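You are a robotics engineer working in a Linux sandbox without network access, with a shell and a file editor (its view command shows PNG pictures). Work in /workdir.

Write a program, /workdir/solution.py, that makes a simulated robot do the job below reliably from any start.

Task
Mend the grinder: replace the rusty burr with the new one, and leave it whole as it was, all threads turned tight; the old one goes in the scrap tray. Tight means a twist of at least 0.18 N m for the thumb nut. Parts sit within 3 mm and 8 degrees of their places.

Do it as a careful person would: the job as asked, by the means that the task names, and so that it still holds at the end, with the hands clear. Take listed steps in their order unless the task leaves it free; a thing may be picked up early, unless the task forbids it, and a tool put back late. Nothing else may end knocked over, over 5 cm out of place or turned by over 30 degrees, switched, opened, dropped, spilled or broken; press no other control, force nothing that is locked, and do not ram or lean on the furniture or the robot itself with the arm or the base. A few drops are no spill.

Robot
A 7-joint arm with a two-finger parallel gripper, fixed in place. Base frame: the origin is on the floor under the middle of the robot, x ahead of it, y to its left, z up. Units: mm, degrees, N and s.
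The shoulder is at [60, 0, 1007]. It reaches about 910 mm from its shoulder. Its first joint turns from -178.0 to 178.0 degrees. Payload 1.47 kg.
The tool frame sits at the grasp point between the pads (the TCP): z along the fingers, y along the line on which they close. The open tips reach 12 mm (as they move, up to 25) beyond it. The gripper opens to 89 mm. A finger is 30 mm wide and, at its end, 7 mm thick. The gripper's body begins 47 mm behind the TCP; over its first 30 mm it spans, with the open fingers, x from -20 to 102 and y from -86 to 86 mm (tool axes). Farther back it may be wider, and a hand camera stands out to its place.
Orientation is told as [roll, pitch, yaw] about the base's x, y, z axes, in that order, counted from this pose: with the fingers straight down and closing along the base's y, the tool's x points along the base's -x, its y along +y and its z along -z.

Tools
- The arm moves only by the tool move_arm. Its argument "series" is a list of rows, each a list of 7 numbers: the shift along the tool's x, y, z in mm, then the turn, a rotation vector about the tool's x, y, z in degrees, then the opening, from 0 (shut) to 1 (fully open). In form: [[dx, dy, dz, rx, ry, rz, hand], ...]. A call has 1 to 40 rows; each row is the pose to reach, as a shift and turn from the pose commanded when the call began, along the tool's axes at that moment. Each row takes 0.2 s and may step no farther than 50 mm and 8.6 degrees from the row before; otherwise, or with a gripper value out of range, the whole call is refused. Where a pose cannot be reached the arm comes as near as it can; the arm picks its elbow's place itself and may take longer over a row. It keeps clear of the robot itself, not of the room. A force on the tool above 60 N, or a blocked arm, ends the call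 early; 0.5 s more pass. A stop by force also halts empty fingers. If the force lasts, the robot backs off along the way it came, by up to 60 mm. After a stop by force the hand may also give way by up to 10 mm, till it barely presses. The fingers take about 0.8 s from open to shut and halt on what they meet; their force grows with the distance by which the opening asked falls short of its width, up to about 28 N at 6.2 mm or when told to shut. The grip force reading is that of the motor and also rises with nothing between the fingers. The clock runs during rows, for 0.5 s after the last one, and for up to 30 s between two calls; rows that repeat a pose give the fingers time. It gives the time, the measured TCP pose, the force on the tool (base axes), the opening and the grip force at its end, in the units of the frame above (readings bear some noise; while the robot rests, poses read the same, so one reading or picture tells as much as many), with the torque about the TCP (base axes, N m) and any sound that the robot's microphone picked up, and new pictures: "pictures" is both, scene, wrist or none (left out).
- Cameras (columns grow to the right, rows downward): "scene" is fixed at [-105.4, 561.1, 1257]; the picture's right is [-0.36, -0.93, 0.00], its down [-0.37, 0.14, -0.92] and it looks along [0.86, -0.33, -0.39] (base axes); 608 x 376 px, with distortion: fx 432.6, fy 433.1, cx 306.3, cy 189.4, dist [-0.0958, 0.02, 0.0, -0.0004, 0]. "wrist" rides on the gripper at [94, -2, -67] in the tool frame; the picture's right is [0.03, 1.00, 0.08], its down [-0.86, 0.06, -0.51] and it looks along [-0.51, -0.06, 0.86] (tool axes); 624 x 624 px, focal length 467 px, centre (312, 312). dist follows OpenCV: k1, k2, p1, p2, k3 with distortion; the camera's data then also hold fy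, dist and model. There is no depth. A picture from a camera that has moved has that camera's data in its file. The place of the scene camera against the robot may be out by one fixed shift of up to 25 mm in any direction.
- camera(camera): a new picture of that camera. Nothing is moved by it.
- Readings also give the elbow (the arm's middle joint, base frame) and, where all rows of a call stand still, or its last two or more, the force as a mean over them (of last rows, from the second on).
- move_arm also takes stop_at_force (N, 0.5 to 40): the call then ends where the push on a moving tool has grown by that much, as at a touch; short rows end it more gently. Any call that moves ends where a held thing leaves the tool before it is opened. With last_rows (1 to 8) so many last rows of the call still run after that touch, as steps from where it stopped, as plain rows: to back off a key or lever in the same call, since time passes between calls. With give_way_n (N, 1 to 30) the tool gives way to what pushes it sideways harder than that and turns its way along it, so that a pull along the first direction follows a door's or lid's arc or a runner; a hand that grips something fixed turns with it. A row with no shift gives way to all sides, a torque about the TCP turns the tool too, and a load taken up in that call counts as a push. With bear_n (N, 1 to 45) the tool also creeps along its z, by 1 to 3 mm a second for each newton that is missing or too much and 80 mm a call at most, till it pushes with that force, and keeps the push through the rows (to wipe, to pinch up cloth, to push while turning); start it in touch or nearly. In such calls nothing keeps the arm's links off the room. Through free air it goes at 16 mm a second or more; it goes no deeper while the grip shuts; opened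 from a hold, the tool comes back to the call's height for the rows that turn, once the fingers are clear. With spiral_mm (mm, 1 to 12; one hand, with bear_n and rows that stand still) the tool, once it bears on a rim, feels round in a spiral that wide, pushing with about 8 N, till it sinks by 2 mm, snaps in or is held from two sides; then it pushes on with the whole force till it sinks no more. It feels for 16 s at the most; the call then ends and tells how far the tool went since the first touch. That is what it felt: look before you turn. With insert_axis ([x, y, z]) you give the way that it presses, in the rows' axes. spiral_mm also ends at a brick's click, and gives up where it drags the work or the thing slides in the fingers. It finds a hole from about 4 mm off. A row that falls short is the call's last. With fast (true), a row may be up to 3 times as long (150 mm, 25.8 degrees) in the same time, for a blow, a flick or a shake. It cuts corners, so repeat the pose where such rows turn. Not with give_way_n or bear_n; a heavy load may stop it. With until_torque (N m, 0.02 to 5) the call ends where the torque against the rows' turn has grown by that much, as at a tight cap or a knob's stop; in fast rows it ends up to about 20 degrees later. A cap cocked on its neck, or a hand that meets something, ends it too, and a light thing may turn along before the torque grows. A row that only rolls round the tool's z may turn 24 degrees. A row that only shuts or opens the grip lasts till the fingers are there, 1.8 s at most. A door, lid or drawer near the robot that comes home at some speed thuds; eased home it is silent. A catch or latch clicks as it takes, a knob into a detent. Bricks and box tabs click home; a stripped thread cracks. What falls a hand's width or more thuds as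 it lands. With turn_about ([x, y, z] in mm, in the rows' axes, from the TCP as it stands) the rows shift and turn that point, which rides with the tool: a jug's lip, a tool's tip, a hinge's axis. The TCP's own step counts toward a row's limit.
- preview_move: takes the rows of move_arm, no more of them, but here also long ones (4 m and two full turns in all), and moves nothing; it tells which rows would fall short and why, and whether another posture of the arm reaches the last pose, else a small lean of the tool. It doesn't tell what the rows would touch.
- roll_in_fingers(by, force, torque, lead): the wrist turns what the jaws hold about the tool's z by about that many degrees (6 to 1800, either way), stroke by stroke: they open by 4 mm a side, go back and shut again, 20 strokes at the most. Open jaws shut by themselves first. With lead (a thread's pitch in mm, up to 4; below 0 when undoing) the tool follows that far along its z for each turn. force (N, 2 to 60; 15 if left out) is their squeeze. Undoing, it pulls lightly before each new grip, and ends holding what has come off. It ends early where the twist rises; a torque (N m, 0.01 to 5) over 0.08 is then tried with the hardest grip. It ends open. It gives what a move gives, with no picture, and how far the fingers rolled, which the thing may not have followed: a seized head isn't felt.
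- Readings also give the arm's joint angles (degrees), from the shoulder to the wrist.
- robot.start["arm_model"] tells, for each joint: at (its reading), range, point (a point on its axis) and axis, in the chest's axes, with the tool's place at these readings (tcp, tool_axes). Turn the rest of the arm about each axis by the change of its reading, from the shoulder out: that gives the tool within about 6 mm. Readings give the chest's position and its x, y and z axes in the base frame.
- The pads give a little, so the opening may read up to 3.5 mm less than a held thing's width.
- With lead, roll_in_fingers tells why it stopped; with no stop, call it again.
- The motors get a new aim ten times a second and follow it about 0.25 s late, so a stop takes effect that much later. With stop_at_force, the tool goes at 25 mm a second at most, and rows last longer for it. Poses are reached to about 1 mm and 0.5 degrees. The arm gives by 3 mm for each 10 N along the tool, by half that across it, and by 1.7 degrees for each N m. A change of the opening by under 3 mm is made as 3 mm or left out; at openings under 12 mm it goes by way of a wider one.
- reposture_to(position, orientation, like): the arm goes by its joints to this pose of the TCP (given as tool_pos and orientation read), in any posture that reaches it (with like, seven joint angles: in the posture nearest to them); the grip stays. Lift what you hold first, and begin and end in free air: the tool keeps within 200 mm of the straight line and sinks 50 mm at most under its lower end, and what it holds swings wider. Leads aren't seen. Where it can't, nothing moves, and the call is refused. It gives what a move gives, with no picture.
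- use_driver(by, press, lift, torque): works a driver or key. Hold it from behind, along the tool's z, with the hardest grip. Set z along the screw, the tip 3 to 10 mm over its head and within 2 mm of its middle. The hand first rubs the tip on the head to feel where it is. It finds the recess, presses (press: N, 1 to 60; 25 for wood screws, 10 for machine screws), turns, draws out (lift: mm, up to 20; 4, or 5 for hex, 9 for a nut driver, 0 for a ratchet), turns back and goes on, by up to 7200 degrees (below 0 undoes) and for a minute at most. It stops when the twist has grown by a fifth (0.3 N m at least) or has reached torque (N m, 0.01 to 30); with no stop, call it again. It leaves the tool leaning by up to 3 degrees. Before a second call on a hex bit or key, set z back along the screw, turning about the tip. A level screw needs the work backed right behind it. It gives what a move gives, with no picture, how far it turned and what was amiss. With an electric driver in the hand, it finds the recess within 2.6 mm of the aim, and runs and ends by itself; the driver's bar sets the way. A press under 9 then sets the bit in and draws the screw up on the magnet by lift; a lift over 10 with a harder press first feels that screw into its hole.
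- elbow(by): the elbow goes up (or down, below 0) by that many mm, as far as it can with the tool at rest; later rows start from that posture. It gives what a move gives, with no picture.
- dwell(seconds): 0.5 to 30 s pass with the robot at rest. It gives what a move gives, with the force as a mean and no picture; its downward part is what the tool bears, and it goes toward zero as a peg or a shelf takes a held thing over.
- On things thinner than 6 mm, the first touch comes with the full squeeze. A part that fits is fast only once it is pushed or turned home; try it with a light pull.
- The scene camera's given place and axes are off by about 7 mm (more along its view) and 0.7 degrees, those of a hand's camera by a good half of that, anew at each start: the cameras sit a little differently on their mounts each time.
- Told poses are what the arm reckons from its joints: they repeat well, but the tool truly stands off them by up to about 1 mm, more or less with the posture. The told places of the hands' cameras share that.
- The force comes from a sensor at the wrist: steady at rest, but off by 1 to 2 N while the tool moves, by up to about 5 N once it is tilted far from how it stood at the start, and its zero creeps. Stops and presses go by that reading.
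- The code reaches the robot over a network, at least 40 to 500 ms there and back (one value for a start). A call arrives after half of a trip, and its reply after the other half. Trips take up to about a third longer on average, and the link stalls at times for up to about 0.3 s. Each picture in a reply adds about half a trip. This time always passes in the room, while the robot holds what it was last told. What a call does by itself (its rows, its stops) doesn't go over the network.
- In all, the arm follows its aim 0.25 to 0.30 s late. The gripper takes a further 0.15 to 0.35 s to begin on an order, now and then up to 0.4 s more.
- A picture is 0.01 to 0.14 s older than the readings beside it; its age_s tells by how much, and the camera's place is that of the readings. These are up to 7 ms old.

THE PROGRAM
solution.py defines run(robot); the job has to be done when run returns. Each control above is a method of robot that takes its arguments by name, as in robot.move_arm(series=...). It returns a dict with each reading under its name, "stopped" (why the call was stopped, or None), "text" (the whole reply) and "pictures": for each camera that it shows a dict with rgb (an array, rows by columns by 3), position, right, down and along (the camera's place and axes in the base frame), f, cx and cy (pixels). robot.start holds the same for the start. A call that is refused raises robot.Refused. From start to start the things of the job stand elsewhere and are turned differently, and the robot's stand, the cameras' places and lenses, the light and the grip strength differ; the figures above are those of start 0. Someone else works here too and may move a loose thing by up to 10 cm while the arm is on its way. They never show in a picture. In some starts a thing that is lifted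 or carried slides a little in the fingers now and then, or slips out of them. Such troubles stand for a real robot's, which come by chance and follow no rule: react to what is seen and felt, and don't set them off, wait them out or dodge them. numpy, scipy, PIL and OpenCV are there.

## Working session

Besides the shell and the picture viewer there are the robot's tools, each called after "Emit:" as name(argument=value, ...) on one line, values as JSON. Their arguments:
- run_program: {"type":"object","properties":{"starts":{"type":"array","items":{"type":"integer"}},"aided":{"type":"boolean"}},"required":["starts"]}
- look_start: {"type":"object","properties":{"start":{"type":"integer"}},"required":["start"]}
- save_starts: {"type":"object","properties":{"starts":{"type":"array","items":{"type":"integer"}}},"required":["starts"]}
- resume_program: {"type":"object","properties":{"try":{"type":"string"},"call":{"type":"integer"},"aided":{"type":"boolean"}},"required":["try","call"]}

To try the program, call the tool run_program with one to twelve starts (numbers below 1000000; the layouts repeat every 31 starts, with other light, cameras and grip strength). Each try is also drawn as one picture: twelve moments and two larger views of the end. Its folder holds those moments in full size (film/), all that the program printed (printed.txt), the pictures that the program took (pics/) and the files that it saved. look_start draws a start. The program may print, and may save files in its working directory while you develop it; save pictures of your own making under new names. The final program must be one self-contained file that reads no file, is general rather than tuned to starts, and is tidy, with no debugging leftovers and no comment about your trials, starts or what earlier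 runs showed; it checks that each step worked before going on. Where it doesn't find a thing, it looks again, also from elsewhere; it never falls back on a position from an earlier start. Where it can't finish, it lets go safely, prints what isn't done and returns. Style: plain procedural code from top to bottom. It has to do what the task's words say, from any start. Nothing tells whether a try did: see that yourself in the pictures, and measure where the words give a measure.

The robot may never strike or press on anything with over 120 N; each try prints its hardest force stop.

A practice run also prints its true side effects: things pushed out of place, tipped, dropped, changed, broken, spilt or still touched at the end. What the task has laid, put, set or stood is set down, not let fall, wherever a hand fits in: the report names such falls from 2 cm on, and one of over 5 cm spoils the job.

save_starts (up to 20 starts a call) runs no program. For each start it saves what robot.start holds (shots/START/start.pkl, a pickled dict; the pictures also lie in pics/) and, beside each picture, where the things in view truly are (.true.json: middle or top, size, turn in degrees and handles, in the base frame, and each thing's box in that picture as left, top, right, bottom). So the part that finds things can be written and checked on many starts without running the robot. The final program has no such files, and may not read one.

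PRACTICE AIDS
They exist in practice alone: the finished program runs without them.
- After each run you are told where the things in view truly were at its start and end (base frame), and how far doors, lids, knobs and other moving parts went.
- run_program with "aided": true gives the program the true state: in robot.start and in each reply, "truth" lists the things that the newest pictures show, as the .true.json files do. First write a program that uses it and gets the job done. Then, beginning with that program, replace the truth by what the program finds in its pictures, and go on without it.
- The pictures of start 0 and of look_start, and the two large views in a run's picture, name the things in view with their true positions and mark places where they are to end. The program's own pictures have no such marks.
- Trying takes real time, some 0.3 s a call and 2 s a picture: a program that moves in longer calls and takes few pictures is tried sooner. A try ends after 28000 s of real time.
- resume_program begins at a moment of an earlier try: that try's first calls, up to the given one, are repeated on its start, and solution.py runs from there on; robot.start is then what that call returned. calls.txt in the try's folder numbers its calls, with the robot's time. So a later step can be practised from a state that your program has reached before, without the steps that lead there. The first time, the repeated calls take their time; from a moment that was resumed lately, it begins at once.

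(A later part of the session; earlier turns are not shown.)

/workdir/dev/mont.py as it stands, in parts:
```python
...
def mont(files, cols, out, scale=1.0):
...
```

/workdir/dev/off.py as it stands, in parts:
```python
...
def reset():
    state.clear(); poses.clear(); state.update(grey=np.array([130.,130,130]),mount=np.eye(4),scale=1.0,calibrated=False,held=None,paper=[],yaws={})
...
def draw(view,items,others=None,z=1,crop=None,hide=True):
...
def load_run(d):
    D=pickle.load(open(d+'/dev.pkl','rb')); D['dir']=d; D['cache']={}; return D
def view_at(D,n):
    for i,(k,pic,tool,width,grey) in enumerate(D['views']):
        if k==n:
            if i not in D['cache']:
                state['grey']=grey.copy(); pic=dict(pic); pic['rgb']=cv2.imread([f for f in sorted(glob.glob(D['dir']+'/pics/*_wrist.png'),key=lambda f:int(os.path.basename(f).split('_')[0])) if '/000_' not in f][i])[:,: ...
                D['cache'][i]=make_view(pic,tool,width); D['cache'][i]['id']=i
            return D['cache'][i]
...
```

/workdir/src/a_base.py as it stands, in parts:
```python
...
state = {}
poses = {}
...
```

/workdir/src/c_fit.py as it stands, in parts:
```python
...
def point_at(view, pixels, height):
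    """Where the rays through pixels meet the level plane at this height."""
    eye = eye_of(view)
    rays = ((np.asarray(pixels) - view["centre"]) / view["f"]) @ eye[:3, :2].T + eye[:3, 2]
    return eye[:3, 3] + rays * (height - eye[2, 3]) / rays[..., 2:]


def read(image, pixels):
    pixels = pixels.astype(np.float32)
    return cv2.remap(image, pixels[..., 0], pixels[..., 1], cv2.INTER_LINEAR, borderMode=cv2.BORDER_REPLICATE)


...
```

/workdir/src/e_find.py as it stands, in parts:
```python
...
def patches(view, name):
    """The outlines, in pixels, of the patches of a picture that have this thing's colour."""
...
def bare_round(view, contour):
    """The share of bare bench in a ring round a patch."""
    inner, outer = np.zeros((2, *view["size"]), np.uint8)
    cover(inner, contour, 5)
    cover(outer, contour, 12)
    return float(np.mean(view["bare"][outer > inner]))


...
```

```bash
cd /workdir && cat src/f_handle.py
```

```text
# ---------------------------------------------------------------- taking and putting

# For each part: its width where it is gripped, the height of the pads' lowest corner, and the tool's tilts.
# A burr can only be held by its foot, and the tool leans so that the shaft passes in front of the hand.
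GRIPS = {"thumb nut": (26, 3.5, (0, 10, 20)), "crank": (20, 1.8, (0, 5, -5)), "hopper": (21, 54, (0, 5, 10, 15)),
         "rusty burr": (37, 0.0, (45,)), "new burr": (37, 0.0, (45,))}
# Where each part is gripped when it lies tipped over, and its width there.
SIDES = {"thumb nut": ((0, 0, 11), 26), "crank": ((86, 0, 31), 25), "hopper": ((0, 0, 62), 22),
         "rusty burr": ((0, 0, 6), 37), "new burr": ((0, 0, 6), 37)}


def tipped(name):
    return tilt_of(poses[name]) > 20


def width_of(name):
    return (SIDES[name][1] if tipped(name) else GRIPS[name][0]) * state["scale"]


def grip_on(name, yaw, tilt):
    """The tool's pose in the frame of an upright part."""
    width, height, _ = GRIPS[name]
    side = -1 if tilt >= 0 else 1
    past_axis = np.interp(abs(tilt), [8, 15, 30, 45], [15, 7.5, 3.5, 3])
    corner = frame((side * past_axis, 0, height * state["scale"]), turn((0, -tilt, 0)) @ np.diag([1.0, -1.0, -1.0]))
    return upright((0, 0, 0), yaw) @ corner @ frame((-side * 15, 0, -fingertip(width * state["scale"])))


def awkwardness(tool, name, rise):
    """A cost of working at this tool pose and rising from it: for reach, twist and things in the way."""
    twist = twist_of(tool)
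    points = apply(tool, hand_points(GRIPS[name][0] + 10))
    stack = [other for other in poses if apart(poses[other], tool) < 25 or other == name]
    return (5 * max(stretch(shifted(tool, UP * rise)) + 3 - ARM_SPAN, 0) + 0.3 * max(330 - stretch(tool), 0)
            + abs(twist - state["favoured twist"]) / 20 + 20 * max(abs(twist) - 160, 0)
            + 10 * min(want_of_room(points, posts(stack), 8), 30))


def wanted_yaw(name):
    return bearing(poses["grinder"][:3, 0]) + state["yaws"][name]


def levelled(pose):
    return frame(pose[:3, 3], turn(-swing(pose[:3, 2])) @ pose[:3, :3])


def way_off(name):
    """How far a part has to rise from its seat to be clear of the shaft."""
    return (SHAFT_TOP - SEATS[name]) * state["scale"] + 7


def side_grip(name):
    """The handiest tool pose for taking a tipped part, with the fingers closing along the axis that it fell about."""
    place, choices = apply(poses[name], np.array(SIDES[name][0]) * state["scale"]), []
    top = bearing(poses[name][:3, 2]) - bearing(place - SHOULDER) if tilt_of(poses[name]) < 160 else 0
    for twist, lean, cost in ((top, -20, 0), (top, -10, 10), (top, 0, 30), (top + 180, 58, 5), (top + 180, 48, 20)):
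        tool = hand_at(place, twist) @ frame(axes=turn((0, lean, 0))) @ frame((3, 0, -20))
        choices.append((cost + awkwardness(tool, name, 0), tool))
    return min(choices, key=lambda choice: choice[0])[1]


def choose_grip(name, destination):
    """The handiest tool pose for taking a part to its destination."""
    if tipped(name):
        return side_grip(name)
    pose, choices = levelled(poses[name]), []
    if on_shaft(pose):
        pose[:2, 3] = poses["grinder"][:2, 3]
    outward = bearing(pose[:3, 3] - SHOULDER) - bearing(pose[:3, 0])
    tilts = (0,) if name == "thumb nut" and on_shaft(pose) else GRIPS[name][2]
    for yaw in (0, 180) if name == "crank" else outward + np.arange(-150, 151, 30):
        for tilt in tilts:
            grip = grip_on(name, yaw, tilt)
            cost = awkwardness(pose @ grip, name, way_off(name) if on_shaft(pose) else 0)
            cost += 2 * abs(tilt - tilts[0]) + 30 * (name == "crank" and yaw == 180)
            if destination == "shaft" and name in state["yaws"]:
                cost += awkwardness(seat_of(name, wanted_yaw(name)) @ grip, name, way_off(name))
            choices.append((cost, pose @ grip))
    return min(choices, key=lambda choice: choice[0])[1]


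def reach_for(robot, name, destination):
    """Bring the open fingers round a part."""
    if not any(inspect(robot, name, twist_of(choose_grip(name, destination))) for _ in range(3)):
        raise Setback(f"the {name} can't be made out")
    tool, opening = choose_grip(name, destination), width_of(name) + (14 if tipped(name) else 10)
    state["opening"] = opening
    travel(robot, shifted(tool, UP * want_of_room(apply(tool, hand_points(opening)), posts(), 8)), 0.6)
    set_opening(robot, opening)
    if feel(robot, shifted(tool, UP * 4), 4):
        raise Setback(f"the fingers met something above the {name}")
    to_floor = GRIPS[name][1] == 0
    feel(robot, shifted(tool, UP * -3 * to_floor), 3, 1.2)
    if state["tool"][2, 3] > tool[2, 3] + 2.5:
        raise Setback(f"the fingers don't get down beside the {name}")


def grasp(robot, name):
    """Shut the fingers on a part, and measure how it sits in them."""
    set_opening(robot, 0)
    if not -7 < state["width"] - width_of(name) < 4:
        raise Setback(f"the fingers missed the {name}")
    pose, drooping = poses[name], name == "crank" and on_shaft(poses[name])
    if drooping:
        # Without the nut the crank hangs askew, and would jam on the shaft's square.
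        move(robot, turned_about(state["tool"], apply(pose, (0, 0, 5)), -4.5 * pose[:3, 1]), 1)
        pose = levelled(pose)
    if not tipped(name):
        across = state["tool"][:3, 1]
        pose = shifted(pose, across * ((state["tool"][:3, 3] - pose[:3, 3]) @ across))
        seen, quality = fit(name, pose, [take_view(robot)], (0.4, 0.4, 2, 3 * drooping, 3 * drooping, 5))
        pose = seen if quality >= SURE[name] else pose
    state.update(held=name, hold=np.linalg.inv(state["tool"]) @ pose)


def roll(robot, angle, step=24.0, **options):
    """Turn the upright tool about its own axis, anticlockwise as seen from above; return why it stopped early."""
    angles = np.linspace(0, -angle, max(int(np.ceil(abs(angle) / step)), 1) + 1)[1:]
    return send_rows(robot, [[0, 0, 0, 0, 0, part] for part in angles], **options)["stopped"]


def regrip_nut(robot, twist):
    """Let go of the nut, wind the wrist to this twist, and grip again on the shaft's axis."""
    set_opening(robot, GRIPS["thumb nut"][0] * state["scale"] + 10)
    roll(robot, twist - twist_of(state["tool"]))
    view = take_view(robot)
    if not track("grinder", view) and not (spot("grinder", view) and apart(poses["grinder"], state["tool"]) < 5):
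        raise Setback("the grinder has shifted")
    track("thumb nut", view, 2)
    place = np.append(poses["grinder"][:2, 3], (poses["thumb nut"] @ grip_on("thumb nut", 0, 0))[2, 3])
    move(robot, hand_at(place, twist), 0.5)
    set_opening(robot, 0)
    if abs(state["width"] - GRIPS["thumb nut"][0] * state["scale"]) > 4:
        raise Setback("the fingers missed the thumb nut")


def bear_down(robot, force):
    """Push on what is gripped, or ease off, till the tool bears down with about this force."""
    for _ in range(5):
        missing = force - state["reply"]["contact_force"][2]
        if abs(missing) < 1 + 0.15 * force:
            return
        send(robot, [shifted(state["tool"], -UP * missing * share) for share in (0.2, 0.4)])


def unscrew(robot):
    """Undo the nut stroke by stroke till a light pull lifts it. The grinder is held down while it breaks loose."""
    regrip_nut(robot, 0)
    bear_down(robot, 12)
    roll(robot, 25, 4)
    bear_down(robot, 0)
    for _ in range(18):
        regrip_nut(robot, -STROKE / 2)
        hold = np.linalg.inv(state["tool"]) @ poses["thumb nut"]
        roll(robot, STROKE)
        free = not feel(robot, shifted(state["tool"], UP * 5), 4, 0.8)
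        poses["thumb nut"] = state["tool"] @ hold
        if free:
            state.update(held="thumb nut", hold=hold)
            return
    raise Setback("the thumb nut does not come off")


def take(robot, name, destination):
    """Grip a part and lift it clear, the nut by way of its thread."""
    reach_for(robot, name, destination)
    threaded = on_shaft(poses[name])
    if name == "thumb nut" and threaded:
        unscrew(robot)
    else:
        grasp(robot, name)
    rise = way_off(name) - gap_under(name) if threaded else 12
    if feel(robot, shifted(state["tool"], UP * rise), 8):
        raise Setback(f"the {name} catches on its way up")


def holding_at(pose):
    """The tool pose that has the held part at this pose."""
    return pose @ np.linalg.inv(state["hold"])


def handy_pose(place):
    """An upright pose of the held part at a place, turned as suits the arm best."""
    outward = bearing(place - SHOULDER) - bearing(np.linalg.inv(state["hold"])[:3, 0])
    choices = [upright(place, outward + twist) for twist in range(-120, 121, 30)]
    return min(choices, key=lambda pose: awkwardness(holding_at(pose), state["held"], 0))


def check_hold(view):
    """See whether the held part has plainly slid in the fingers, and if so, how."""
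    name = state["held"]
    _, as_before = fit(name, poses[name], [view], (0.2, 0.2, 0.5, 0, 0, 1), reaches=(4, 3))
    pose, quality = max((fit(name, shifted(poses[name], -UP * drop), [view], (0.5, 0.5, 4, tilt, tilt, 4),
                             reaches=(20, 8, 3)) for tilt in (0, 5) for drop in (0, 6)),
                        key=lambda found: found[1] - 0.03 * tilt_of(np.linalg.inv(poses[name]) @ found[0]) ** 0.7)
    if quality > max(SURE[name], as_before + 0.25):
        poses[name], state["hold"] = pose, np.linalg.inv(state["tool"]) @ pose


def let_go(robot):
    """Open the fingers a little, rise clear of all things and open them fully."""
    state["held"] = None
    set_opening(robot, max(state["width"] + 9, state["opening"], 30))
    rise = want_of_room(apply(state["tool"], hand_points(state["width"])), posts(), 10)
    glide(robot, shifted(state["tool"], UP * max(rise, 10)), 20)
    state["opening"] = FULL_OPENING


def parking_place(name):
    """A place on the bench with room for a part and for the hand, near the grinder and well within reach."""
    room = CELL * ndimage.distance_transform_edt(state["bare"])
    for x, y, radius, top in posts():
        room = np.minimum(room, np.linalg.norm(CELLS - (x, y), axis=2) - radius - 0.15 * (top - state["bench"]))
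    reach = np.linalg.norm(CELLS - SHOULDER[:2], axis=2)
    score = (np.minimum(room, 85 if name == "thumb nut" else 110) - 0.4 * np.maximum(np.abs(reach - 540) - 110, 0)
             - 0.1 * np.linalg.norm(CELLS - poses["grinder"][:2, 3], axis=2))
    return np.append(CELLS[np.unravel_index(np.argmax(score), score.shape)], state["bench"])


def set_down(robot, place):
    """Stand the held part on the bench or in the tray, with its middle at this place."""
    name, pose = state["held"], handy_pose(place)
    if name == "crank":
        pose = pose @ frame((-42, 0, 0))
    travel(robot, holding_at(shifted(pose, UP * 32)))
    check_hold(take_view(robot))
    if feel(robot, holding_at(shifted(pose, UP * 10)), 4):
        state["bare"] &= np.linalg.norm(CELLS - place[:2], axis=2) > 40
        raise Setback(f"something is in the way of the {name}")
    feel(robot, holding_at(shifted(pose, UP * -12)), 3.5, 1.5)
    let_go(robot)
    poses[name] = pose


def stand_up(robot):
    """Turn the tipped part in the fingers as near to upright as the hand allows, and put it on the bench."""
    name, top = state["held"], state["hold"][:3, 2]
    place = parking_place(name) + UP * 65
    tool = hand_at(place) @ frame(axes=turn((0, np.clip(bearing((-top[2], top[0])), -22, 62), 0)))
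    corners = np.vstack(corners_of(name, tool @ state["hold"]))
    tool = shifted(tool, place - (corners.min(0) + corners.max(0)) / 2)
    move(robot, shifted(state["tool"], UP * 40))
    travel(robot, tool)
    feel(robot, shifted(tool, UP * -65), 2.5, 2)
    let_go(robot)


def thread_on(robot):
    """Lower the held part down the shaft, feeling round for its hole wherever it stops short."""
    name = state["held"]
    for _ in range(3):
        seat = seat_of(name, wanted_yaw(name)) if name in state["yaws"] else handy_pose(seat_of(name, 0)[:3, 3])
        travel(robot, holding_at(shifted(seat, UP * (way_off(name) + 6))))
        view = take_view(robot)
        if track("grinder", view):
            break
        search(robot, "grinder")
    else:
        raise Setback("the grinder can't be made out")
    check_hold(view)
    seat = seat_of(name, wanted_yaw(name) if name in state["yaws"] else bearing(seat[:3, 0]))
    height, lowest, middle, pokes = way_off(name) - 2, np.inf, np.zeros(3), 0
    while pokes < 22:
        aim = middle + 0.6 * np.sqrt(pokes) * heading(137.5 * pokes)
        move(robot, holding_at(shifted(seat, aim + UP * height)), 0.35)
        feel(robot, holding_at(shifted(seat, aim - UP * 5)), 4 if name == "hopper" else 3, 2)
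        gap = gap_under(name)
        if gap < (10 if name == "thumb nut" else 4):
            if name == "crank":
                # The nut will drag the crank back by about this much.
                roll(robot, 2)
            let_go(robot)
            poses[name] = shifted(seat, UP * gap * (name == "thumb nut"))
            return
        if gap < lowest - 4:
            lowest, middle, pokes = gap, aim, 0
        height, pokes = gap + 2, pokes + 1
        move(robot, shifted(state["tool"], UP * 2), 1)
    raise Setback(f"the {name} does not go down the shaft")


def is_at(name, destination):
    pose = poses[name]
    if destination == "shaft":
        turned = abs(wrap(bearing(pose[:3, 0]) - wanted_yaw(name))) if name in state["yaws"] else 0
        return on_shaft(pose) and gap_under(name) < (11 if name == "thumb nut" else 4) and turned < 6
    floor = (floor_at(middle_of(name)) - state["bench"]) / state["scale"]
    return not on_shaft(pose) and (0 < floor < 10 if destination == "tray" else floor == 0)


def free_the_hand(robot):
    """Set down whatever is held, and draw back. What sticks on the shaft is left there."""
    if state["held"]:
        points = apply(state["tool"], hand_points(state["width"]))
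        if not feel(robot, shifted(state["tool"], UP * (want_of_room(points, posts(), 8) + 2)), 8):
            if state["hold"][2, 2] > -0.5 or state["hold"][0, 2] < -0.35:
                stand_up(robot)
            else:
                set_down(robot, parking_place(state["held"]))
            return
        feel(robot, shifted(state["tool"], UP * -100), 4, 2)
    let_go(robot)


def put(robot, destination):
    """Put the held part at its destination."""
    if destination == "shaft":
        thread_on(robot)
    elif destination == "tray":
        inspect(robot, "tray")
        set_down(robot, poses["tray"][:3, 3] + UP * TRAY_FLOOR)
    else:
        set_down(robot, parking_place(state["held"]))


def transfer(robot, name, destination):
    """Bring a part to the bench, the tray or the shaft, and see that it is there."""
    for attempt, twist in enumerate((0, 0, 0, 50, -50, 90, -90, 30, -30, 0)):
        state["favoured twist"] = twist
        try:
            if attempt:
                free_the_hand(robot)
                search(robot, name)
            if not is_at(name, destination):
                take(robot, name, destination)
                if tipped(name):
                    stand_up(robot)
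                    continue
                put(robot, destination)
            if destination == "tray":
                inspect(robot, "tray")
            inspect(robot, name, twist_of(state["tool"]), 5)
            if is_at(name, destination):
                return
        except Setback as trouble:
            print(f"Trying again: {trouble}.")
    raise Stuck(f"the {name} could not be brought to the {destination}")


def gap_under(name):
    return poses[name][2, 3] - seat_of(name, 0)[2, 3]


def run_down(robot):
    """Turn the nut down its thread till it meets the crank. Where it binds sooner, it is backed off."""
    for _ in range(24):
        regrip_nut(robot, STROKE / 2)
        high = gap_under("thumb nut") > 3.3
        bear_down(robot, 3)
        if roll(robot, -STROKE, 20 if high else 8, until_torque=0.1):
            if not high:
                return
            for _ in range(2):
                regrip_nut(robot, -STROKE / 2)
                roll(robot, STROKE, 12)
    raise Setback("the thumb nut does not run down its thread")


def pull_tight(robot):
    """Turn the seated nut on, by the same two faces, till it bears a tight twist; return that twist."""
    yaw = bearing(poses["grinder"][:3, 0])
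    for torque in np.repeat(TIGHT, 4):
        regrip_nut(robot, wrap(twist_of(state["tool"]), 180))
        dragged = abs(wrap(bearing(poses["grinder"][:3, 0]) - yaw))
        if dragged > 15:
            raise Stuck("the grinder turns along with the thumb nut")
        bear_down(robot, min(9 + 2 * dragged, 25))
        if "torque" in str(roll(robot, -14, 1, until_torque=float(torque))):
            return torque
    raise Setback("the thumb nut does not get tight")


def tighten(robot):
    for _ in range(4):
        try:
            reach_for(robot, "thumb nut", "shaft")
            run_down(robot)
            torque = pull_tight(robot)
            let_go(robot)
            print(f"The thumb nut is tightened to {torque} N m.")
            return
        except Setback as trouble:
            print(f"Trying again: {trouble}.")
            free_the_hand(robot)
            transfer(robot, "thumb nut", "shaft")
    raise Stuck("the thumb nut could not be tightened")


# ---------------------------------------------------------------- the job

STEPS = [("thumb nut", "bench"), ("crank", "bench"), ("hopper", "bench"), ("rusty burr", "tray"),
         ("new burr", "shaft"), ("hopper", "shaft"), ("crank", "shaft"), ("thumb nut", "shaft")]


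def begin(robot):
    """Take in the first readings and look round."""
    poses.clear()
    state.clear()
    state.update({"grey": np.full(3, 100.0), "mount": np.eye(4), "scale": 1.0, "calibrated": False, "held": None,
                  "paper": [], "yaws": {}, "opening": FULL_OPENING, "cramped": False, "favoured twist": 0})
    note(robot.start)
    picture = robot.start["pictures"]["wrist"]
    eye = frame(picture["position"], np.column_stack([picture["right"], picture["down"], picture["along"]]))
    state.update(bracket=np.linalg.inv(state["tool"]) @ eye, bench=state["tool"][2, 3] - 400)
    for _ in range(3):
        try:
            survey(robot)
            return
        except Setback as trouble:
            print(f"Trying again: {trouble}.")
    raise Stuck("the bench could not be surveyed")


def last_look(robot):
    """Look at the rebuilt grinder; return the parts that are not seen in their places."""
    return [name for name in ("hopper", "crank", "thumb nut")
            if not (any(inspect(robot, name, 0, 5) for _ in range(2)) and is_at(name, "shaft"))]


def withdraw(robot):
    """Empty the hand, if need be right where it is, and take it clear of the bench."""
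    try:
        free_the_hand(robot)
    except Setback:
        if state["held"]:
            feel(robot, shifted(state["tool"], UP * -450), 3)
        let_go(robot)
    straighten(robot)


def run(robot):
    undone = [f"{name} to the {destination}" for name, destination in STEPS] + ["tighten the thumb nut", "last look"]
    try:
        begin(robot)
        for name, destination in STEPS:
            transfer(robot, name, destination)
            undone.pop(0)
        tighten(robot)
        undone.pop(0)
        undone = [f"{name} into its place" for name in last_look(robot)]
    except (Setback, Stuck) as trouble:
        print(f"Giving up: {trouble}.")
    try:
        withdraw(robot)
    except Setback as trouble:
        undone.append(f"hand clear ({trouble})")
    print(f"Not done: {', '.join(undone)}." if undone else "The grinder is mended.")
```

```bash
cd /workdir && cat dev/build.sh dev/wrap.py dev/resume.py dev/off.py dev/t4.py dev/sf.py dev/ed.py; ls runs | tail -30
```

```text
#!/bin/bash
cd /workdir
cat src/*.py > solution.py
if [ "$1" != "final" ]; then cat dev/wrap.py $@ >> solution.py; fi
python3 -m py_compile solution.py && wc -l solution.py


# ======== dev logging ========
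import pickle as _pk, time as _tm, traceback as _tb
np.set_printoptions(precision=1,suppress=True,linewidth=200)
_L=open('log.txt','w'); _D={'fits':[],'views':[],'snaps':[]}; _C={'q':0,'n':0,'truth':{},'depth':0}
def _log(*a): print('%3d %5.0f'%(_C['n'],state.get('reply',{}).get('clock',0)),'  '*_C['depth'],*a,file=_L); _L.flush()
def _p(p): return '(%.1f %.1f %.1f y%.1f t%.1f)'%(*p[:3,3],bearing(p[:3,0]),tilt_of(p))
class _Robot:
    def __init__(s,r): s._r=r; s.start=r.start; s.Refused=r.Refused
    def __getattr__(s,n):
        f=getattr(s._r,n)
        def g(**k):
            try: r=f(**k)
            except s.Refused as e:
                _C['n']+=1; _log('REFUSED',n,e); raise
            _C['n']+=1
            for t in r.get('truth') or []: _C['truth'][t['name']]=dict(t,n=_C['n'])
            if 'tool_pos' in r:
                print('%3d %5.0f'%(_C['n'],r['clock']),n,len(k.get('series',[])),{a:b for a,b in k.items() if a!='series'},r['tool_pos'],r['orientation'],'F',r['contact_force'],'T',r['ft_torque'],'w',r['gripper_width'],'J',[round(x) for x in r['joint angles']],r['stopped'] or '',file=_M); _M.flush()
            if n=='roll_in_fingers': _log('roll',k,r['stopped'],r['tool_pos'],r['orientation'],[l for l in r['text'].split('\n') if l.split(':')[0] not in ('clock','tool_pos','orientation','joint angles','elbow','chest position','chest axes','grasp_force',"joints allow a turn about the tool's z of")])
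            elif 'sound' in r.get('text',''): _log('sound',[l for l in r['text'].split('\n') if 'sound' in l])
            return r
        return g
_M=open('moves.txt','w')
def _truth(name):
    t=_C['truth'].get({'grinder':'coffee grinder','tray':'scrap tray'}.get(name,name))
    return '' if not t or t['n']<_C['n']-1 else 'TRUE %s z%s y%s t%s'%(t['centre'][:2],t['foot_top_z'][0],t['yaw'],t['tilt'])
def _wrap(fn,post=None,pre=False):
    f=globals()[fn]
    def g(*a,**k):
        args=[x for x in a if isinstance(x,str)]
        if pre: _log('>',fn,*args); _C['depth']+=1
        try: r=f(*a,**k)
        except Setback as e:
            if pre: _log('SETBACK',e)
            raise
        finally:
            if pre: _C['depth']-=1
        if post: post(a,r)
        return r
    globals()[fn]=g
def _snap(a,r): _D['snaps'].append((_C['n'],[x for x in a if isinstance(x,str)],_pk.dumps(({k:v for k,v in state.items() if k!='reply'},poses))))
def _view(a,r):
    r['id']=len(_D['views']); _D['views'].append((_C['n'],{k:v for k,v in a[0].items() if k!='rgb'},a[1],a[2],state['grey'].copy()))
def _fit(a,r): _C['q']=r[1]; _D['fits'].append((_C['n'],a[0],a[1],[v['id'] for v in a[2]],r[0],r[1],state['mount'],state['scale'],a[4] if len(a)>4 else None))
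def _hold():
    h=state['hold']; return 'hold %s %s'%(h[:3,3],turn_vector(h[:3,:3]@turn(-UP*(bearing(h[0,:3])*-1))@np.diag([1.,-1,-1])))
_wrap('make_view',_view); _wrap('fit',_fit)
_wrap('track',lambda a,r:_log('track',a[0],r,'q%.2f'%_C['q'],_p(poses[a[0]]),_truth(a[0])))
_wrap('spot',lambda a,r:_log('spot',a[0],r,_p(poses[a[0]]) if r else '',_truth(a[0])))
_wrap('calibrate',lambda a,r:_log('calibrate',r is not None,'s%.3f'%state['scale'],state['mount'][:3,3],turn_vector(state['mount'][:3,:3]),{k:_p(v) for k,v in poses.items()},_truth('thumb nut'),_truth('grinder')))
_wrap('grasp',lambda a,r:_log('grasp',a[1],'w',state['width'],'q%.2f'%_C['q'],_hold(),_truth(a[1])))
_wrap('check_hold',lambda a,r:_log('check_hold','q%.2f'%_C['q'],_hold(),_p(poses[state['held']]),_truth(state['held'])))
_wrap('feel',lambda a,r:_log('feel',r,'tool-target',state['tool'][:3,3]-a[1][:3,3],'F',state['reply']['contact_force']))
for _n in ('stand_up','last_look','search','thread_on','set_down','free_the_hand','tighten'): _wrap(_n,None,True)
for _n in ('transfer','survey'): _wrap(_n,_snap,True)
_run=run
def _resume(robot):
    import base64,zlib
    _,SCENE,n,k,blob=min(RESUME,key=lambda r:np.linalg.norm(np.array(r[0])-robot.start['tool_pos'])); st,ps=_pk.loads(zlib.decompress(base64.b64decode(blob))); state.update({'cramped':False,'favoured twist':0}); state.update(st); poses.update(ps); _C['n']=n
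    robot.start['pictures']['scene']={'position':SCENE}
    note(robot.start); _D['snaps']=[None]*(k+1)
    if 'experiment' in globals(): return experiment(robot)
    try:
        for name,dest in STEPS[k:]: transfer(robot,name,dest)
        tighten(robot); print(last_look(robot)); withdraw(robot)
    except (Setback,Stuck) as e: print('Giving up',e)
def run(robot):
    try: (_resume if 'RESUME' in globals() else _run)(_Robot(robot))
    except Exception: print(_tb.format_exc()[-900:])
    finally: _pk.dump(_D,open('dev.pkl','wb')); _log('END',{k:_p(v) for k,v in poses.items()})
import sys,pickle,base64,zlib,json,glob,os
R=[];X=[]
for a in sys.argv[1:]:
    if ':' not in a: X.append(a); continue
    t,k=a.split(':'); k=int(k); d='/workdir/runs/'+t; D=pickle.load(open(d+'/dev.pkl','rb'))
    n,args,blob=D['snaps'][k]
    pos=json.load(open(sorted(glob.glob('/workdir/runs/*_'+t.split('_')[1]+'/pics/000_scene.json'))[0]))['position']
    R.append((pickle.loads(blob)[0]['tool'][:3,3].tolist(),pos,n,k,base64.b64encode(zlib.compress(blob))))
    print(t,'resume at call',n,'after',args)
open('/tmp/res.py','w').write('RESUME=%r\n'%R); os.system('/workdir/dev/build.sh /tmp/res.py '+' '.join(X))
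import glob, pickle, sys, time
for _f in sorted(glob.glob('/workdir/src/*.py')): exec(compile(open(_f).read(),_f,'exec'))
sys.path.insert(0,'/workdir/dev')
from mont import mont
np.set_printoptions(precision=2,suppress=True,linewidth=170)
def toolof(r): return frame(r['tool_pos'],Rotation.from_euler('xyz',r['orientation'],degrees=True).as_matrix()@np.diag([-1.,1,-1]))
def reset():
    state.clear(); poses.clear(); state.update(grey=np.array([130.,130,130]),mount=np.eye(4),scale=1.0,calibrated=False,held=None,paper=[],yaws={})
def views_of(d):
    L=pickle.load(open(d+'/log.pkl','rb'))
    return [make_view(r['cam'],toolof(r),r['gripper_width']) for r in L],L
def tscale(T):
    g=T['coffee grinder']; return sum(g['size'])/(134+142+173)*0.95/0.9386
def draw(view,items,others=None,z=1,crop=None,hide=True):
    im=(np.clip(view['colour']/1.7,0,1)**0.75*255).astype(np.uint8)[:,:,::-1].copy()
    im=cv2.resize(im,None,fx=z,fy=z,interpolation=cv2.INTER_CUBIC)
    m=hidden_by(view,others or {})
    allp=[]
    for n,p in items.items():
        for cue,pts,sp,no in outline(view,n,p,m):
            allp.append(sp)
            for q in sp:
                x,y=((q+0.5)*z).astype(int); im[y,x]=(255,0,255); im[y,x-1]=(255,0,255)
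    if hide:
        cs,_=cv2.findContours(cv2.resize(m,None,fx=z,fy=z,interpolation=cv2.INTER_NEAREST),cv2.RETR_LIST,cv2.CHAIN_APPROX_NONE); cv2.drawContours(im,cs,-1,(255,255,0))
    if crop and allp:
        a=np.vstack(allp); c=(a.min(0)+a.max(0))/2*z
        im=cv2.getRectSubPix(im,(crop,crop),(float(int(c[0]))+.5,float(int(c[1]))+.5))
    return im
import os
def load_run(d):
    D=pickle.load(open(d+'/dev.pkl','rb')); D['dir']=d; D['cache']={}; return D
def view_at(D,n):
    for i,(k,pic,tool,width,grey) in enumerate(D['views']):
        if k==n:
            if i not in D['cache']:
                state['grey']=grey.copy(); pic=dict(pic); pic['rgb']=cv2.imread([f for f in sorted(glob.glob(D['dir']+'/pics/*_wrist.png'),key=lambda f:int(os.path.basename(f).split('_')[0])) if '/000_' not in f][i])[:,:,::-1]
                D['cache'][i]=make_view(pic,tool,width); D['cache'][i]['id']=i
            return D['cache'][i]
def best_fit(D,n,name):
    F=[f for f in D['fits'] if f[0]==n and f[1]==name]; f=max(F,key=lambda f:f[5])
    state.update(mount=f[6],scale=f[7],calibrated=True); return f
def show_fit(D,n,name,z=2,crop=380):
    f=best_fit(D,n,name); im=draw(view_at(D,n),{name:f[4]},f[8],z=z,crop=crop)
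    cv2.putText(im,'%d %s %.2f'%(n,name,f[5]),(3,14),0,0.5,(0,255,255)); return im
exec(open('/workdir/dev/off.py').read())
import re
# re-spot parts in the views in which they were tracked; report misses against the truth
for d in sorted(glob.glob('/workdir/runs/%s*'%sys.argv[1])):
    reset(); D=load_run(d); out=[]; t0=time.time(); k=0
    for l in open(d+'/log.txt'):
        m=re.search(r'^ *(\d+).*(track|spot) (%s) .*TRUE \[([-\d.]+), ([-\d.]+)\] z([\d.]+) y([-\d.]+) t(\d+)'%sys.argv[2],l)
        if not m: continue
        k+=1
        if k>int(sys.argv[3]): break
        n=int(m[1]); name=m[3]; T=np.array(m.groups()[3:],float)
        sn=[s for s in D['snaps'] if s and s[0]<n][-1]; st,ps=pickle.loads(sn[2]); state.update(st); poses.clear(); poses.update(ps)
        ok=spot(name,view_at(D,n)); p=poses[name]; D['cache'].clear()
        e=middle_of(name)[:2]-T[:2]
        out.append('%d:'%n+('MISS' if not ok else '%.0f/%.0f/%.0f'%(np.linalg.norm(e),wrap(bearing(p[:3,0])-T[3],180) if name in('hopper','crank') else 0,tilt_of(p)-T[4])))
    print(d[-8:],' '.join(out),'%.1fs'%((time.time()-t0)/max(k,1)),flush=True)
exec(open('/workdir/dev/off.py').read())
reset(); ims=[]
N={'n':'thumb nut','c':'crank','h':'hopper','r':'rusty burr','b':'new burr','g':'grinder','w':'grinder with hopper'}
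for a in sys.argv[1:]:
    if '_start' in a: D=load_run('/workdir/runs/'+a); continue
    n,name,*z=a.split(':'); ims.append(show_fit(D,int(n),N[name],float(z[0]) if z else 2))
mont(ims,4,'/tmp/m.png')
import glob
def sub(old,new,count=1):
    hits=[p for p in glob.glob('/workdir/src/*.py') if old in open(p).read()]
    assert len(hits)==1,(hits,old[:60])
    s=open(hits[0]).read(); assert s.count(old)==count,(s.count(old),old[:60])
    open(hits[0],'w').write(s.replace(old,new))
def fn(name,new):
    """replace a whole top-level function"""
    hits=[p for p in glob.glob('/workdir/src/*.py') if f'def {name}(' in open(p).read()]
    assert len(hits)==1,(hits,name)
    s=open(hits[0]).read(); a=s.index(f'def {name}('); b=s.find('\n\n\n',a); b=len(s) if b<0 else b+3
    open(hits[0],'w').write(s[:a]+(new.strip('\n')+('\n\n\n' if name!='run' else '\n') if new else '')+s[b:])
013_start5
013_start6
013_start9
014_start11
014_start13
014_start4
015_start0
015_start11
015_start13
015_start4
016_start11
016_start22
016_start4
017_start11
018_start11
019_start11
020_start11
021_start0
021_start1
021_start13
021_start2
021_start22
021_start3
021_start4
021_start5
021_start6
021_start7
021_start8
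021_start9
022_start5
```

```bash
cd /workdir && cat runs/022_start5/log.txt | head -40; ls runs/022_start5/pics | head -30; cat runs/022_start5/printed.txt; cat dev/mont.py
```

```text
226   437  > transfer crank shaft
228   440    track crank False q0.04 (547.2 407.7 747.6 y-139.6 t0.0) TRUE [546.0, 411.0] z742.0 y-134.0 t87
228   440    spot crank True (588.1 427.4 759.3 y-133.9 t87.0) TRUE [546.0, 411.0] z742.0 y-134.0 t87
230   443    track crank True q0.80 (587.9 426.9 761.6 y-133.9 t87.2) TRUE [546.0, 411.0] z742.0 y-134.0 t87
235   453    feel False tool-target [ 0.2 -0.5 -0.6] F [-0.2, -0.2, 0.1]
236   454    feel False tool-target [-0.3  0.  -0.2] F [0.0, -0.6, 0.1]
237   456    > free_the_hand
239   459    > search crank
241   464      spot crank False  TRUE [517.0, 477.0] z742.0 y-154.0 t87
243   467      spot crank False  TRUE [517.0, 477.0] z742.0 y-154.0 t87
245   470      spot crank False  TRUE [517.0, 477.0] z742.0 y-154.0 t87
247   474      spot crank False  TRUE [517.0, 477.0] z742.0 y-154.0 t87
249   477      spot crank False  TRUE [517.0, 477.0] z742.0 y-154.0 t87
251   482      spot crank False  TRUE [517.0, 477.0] z742.0 y-154.0 t87
253   486      spot crank False  TRUE [517.0, 477.0] z742.0 y-154.0 t87
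255   490      spot crank False  TRUE [517.0, 477.0] z742.0 y-154.0 t87
257   493      spot crank False  TRUE [517.0, 477.0] z742.0 y-154.0 t87
259   496      spot crank False  TRUE [517.0, 477.0] z742.0 y-154.0 t87
261   501      spot crank False  TRUE [517.0, 477.0] z742.0 y-154.0 t87
263   505      spot crank False  TRUE [517.0, 477.0] z742.0 y-154.0 t87
265   508      spot crank False  TRUE [517.0, 477.0] z742.0 y-154.0 t87
267   512      spot crank False  TRUE [517.0, 477.0] z742.0 y-154.0 t87
269   514      spot crank False  TRUE [517.0, 477.0] z742.0 y-154.0 t87
271   522      spot crank False  TRUE [517.0, 477.0] z742.0 y-154.0 t87
273   526      spot crank False  TRUE [517.0, 477.0] z742.0 y-154.0 t87
273   526  END {'grinder': '(446.5 569.7 747.6 y47.2 t0.0)', 'thumb nut': '(269.7 555.7 747.6 y-71.0 t0.0)', 'crank': '(587.9 426.9 761.6 y-133.9 t87.2)', 'hopper': '(446.8 569.5 821.7 y44.9 t0.0)', 'rusty burr': '(609.1 127.4 751.6 y-61.9 t0.0)', 'tray': '(607.7 127.1 747.6 y138.3 t0.0)', 'new burr': '(446.4 569.8 820.6 y21.4 t0.0)'}
283_wrist.json
283_wrist.png
285_wrist.json
285_wrist.png
297_wrist.json
297_wrist.png
299_wrist.json
299_wrist.png
301_wrist.json
301_wrist.png
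303_wrist.json
303_wrist.png
305_wrist.json
305_wrist.png
308_wrist.json
308_wrist.png
310_wrist.json
310_wrist.png
312_wrist.json
312_wrist.png
314_wrist.json
314_wrist.png
316_wrist.json
316_wrist.png
318_wrist.json
318_wrist.png
320_wrist.json
320_wrist.png
323_wrist.json
323_wrist.png
Trying again: the fingers missed the crank.
Giving up the crank is nowhere to be seen
import cv2, numpy as np, sys
def mont(files, cols, out, scale=1.0):
    ims=[cv2.imread(f) if isinstance(f,str) else f for f in files]
    ims=[cv2.resize(i,None,fx=scale,fy=scale,interpolation=cv2.INTER_AREA if scale<1 else cv2.INTER_CUBIC) for i in ims]
    h=max(i.shape[0] for i in ims); w=max(i.shape[1] for i in ims)
    rows=(len(ims)+cols-1)//cols
    M=np.zeros((rows*h,cols*w,3),np.uint8)
    for k,i in enumerate(ims):
        M[k//cols*h:k//cols*h+i.shape[0],k%cols*w:k%cols*w+i.shape[1]]=i
    cv2.imwrite(out,M)
if __name__=='__main__':
    mont(sys.argv[4:],int(sys.argv[2]),sys.argv[1],float(sys.argv[3]))
```

```bash
cd /workdir && p=runs/022_start5/pics && python3 dev/mont.py /tmp/m.png 3 0.75 $p/285_wrist.png $p/297_wrist.png $p/299_wrist.png $p/301_wrist.png $p/303_wrist.png $p/305_wrist.png
```

```text
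(no output)
```

View /tmp/m.png

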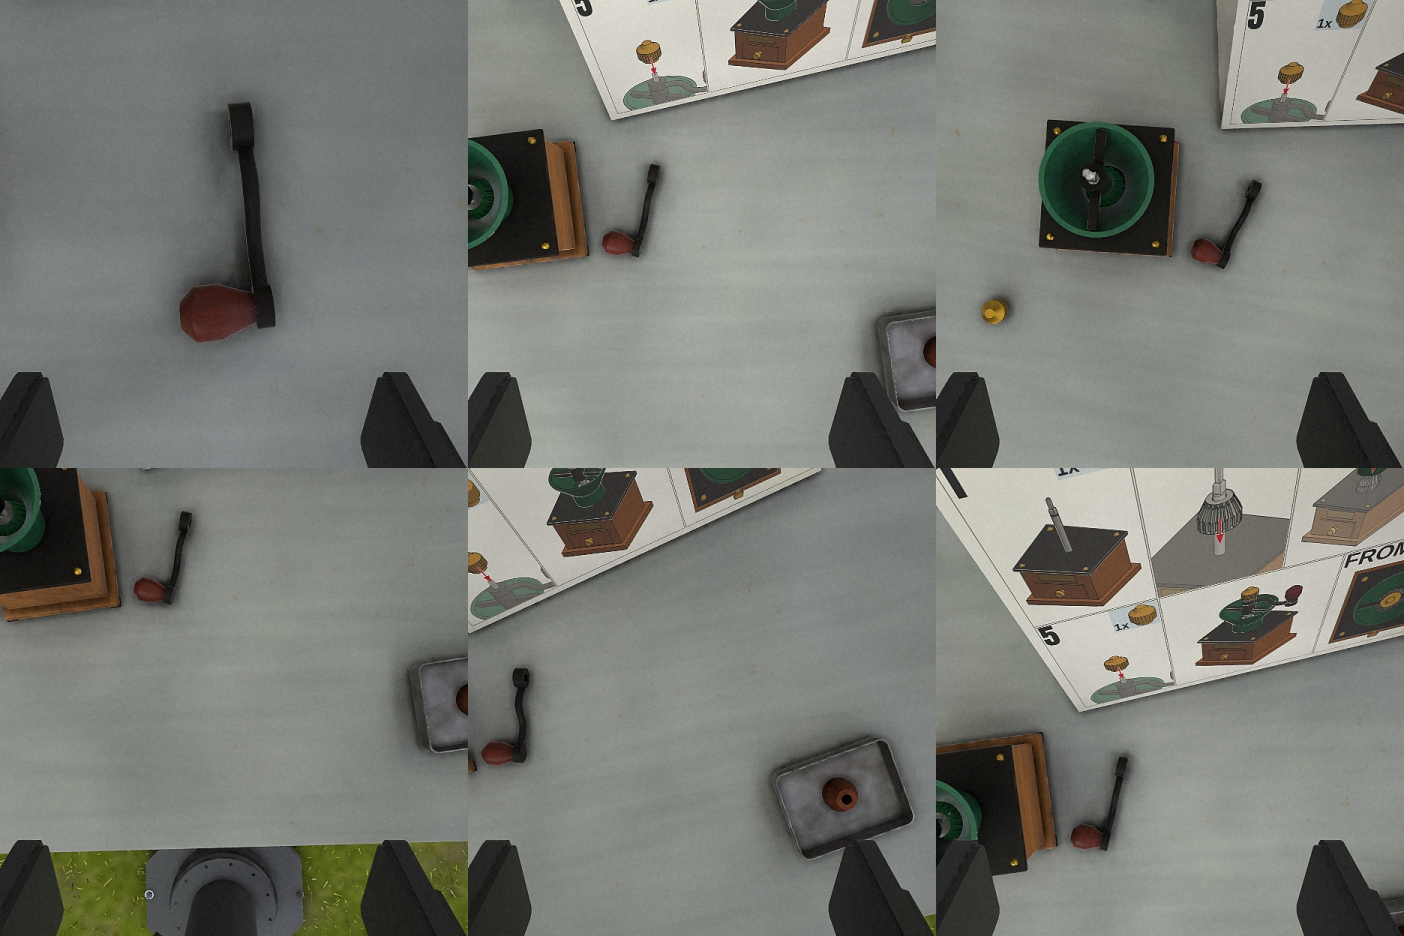

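```bash
cd /workdir && cat > /tmp/a.py <<'E'
exec(open('/workdir/dev/off.py').read())
reset(); D0=load_run('/workdir/runs/021_start5'); D=load_run('/workdir/runs/022_start5')
st,ps=pickle.loads(D0['snaps'][6][2]); state.update(st); poses.update(ps)
ims=[]
for n in (241,243,245,247,249):
    v=view_at(D,n)
    for c in patches(v,'crank'):
        p=point_at(v,c,state['bench']+28)[:,:2].astype(np.float32); m,r=cv2.minEnclosingCircle(p)
        if r>6: print(n,np.round(m),round(2*r),round(cv2.contourArea(p)/r**2,2),round(bare_round(v,c),2))
    im=draw(v,{}); im[v['bare']]=im[v['bare']]//2+np.array([100,0,0],np.uint8); im[v['paper']]=im[v['paper']]//2+np.array([0,0,100],np.uint8);  ims.append(im)
mont(ims,3,'/tmp/m.png',0.7)
E
python3 /tmp/a.py
```

```text
241 [386. 543.] 28 0.07 0.31
241 [484. 461.] 32 2.09 0.27
241 [483. 531.] 120 0.82 0.08
241 [643. 549.] 17 0.42 0.0
241 [747. 473.] 108 0.7 0.0
243 [481. 464.] 32 2.05 0.33
243 [488. 528.] 113 0.06 0.1
243 [649. 544.] 16 0.44 0.0
245 [478. 458.] 32 2.1 0.29
245 [467. 495.] 37 0.12 0.0
247 [610. 135.] 36 2.69 0.0
247 [486. 459.] 33 2.04 0.26
247 [738. 469.] 101 0.94 0.0
247 [810. 408.] 41 0.11 0.0
249 [488. 464.] 32 2.22 0.33
249 [740. 464.] 101 0.48 0.0
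249 [811. 460.] 18 1.72 0.0
249 [688. 635.] 116 0.65 0.0
249 [812. 557.] 24 0.41 0.0
```

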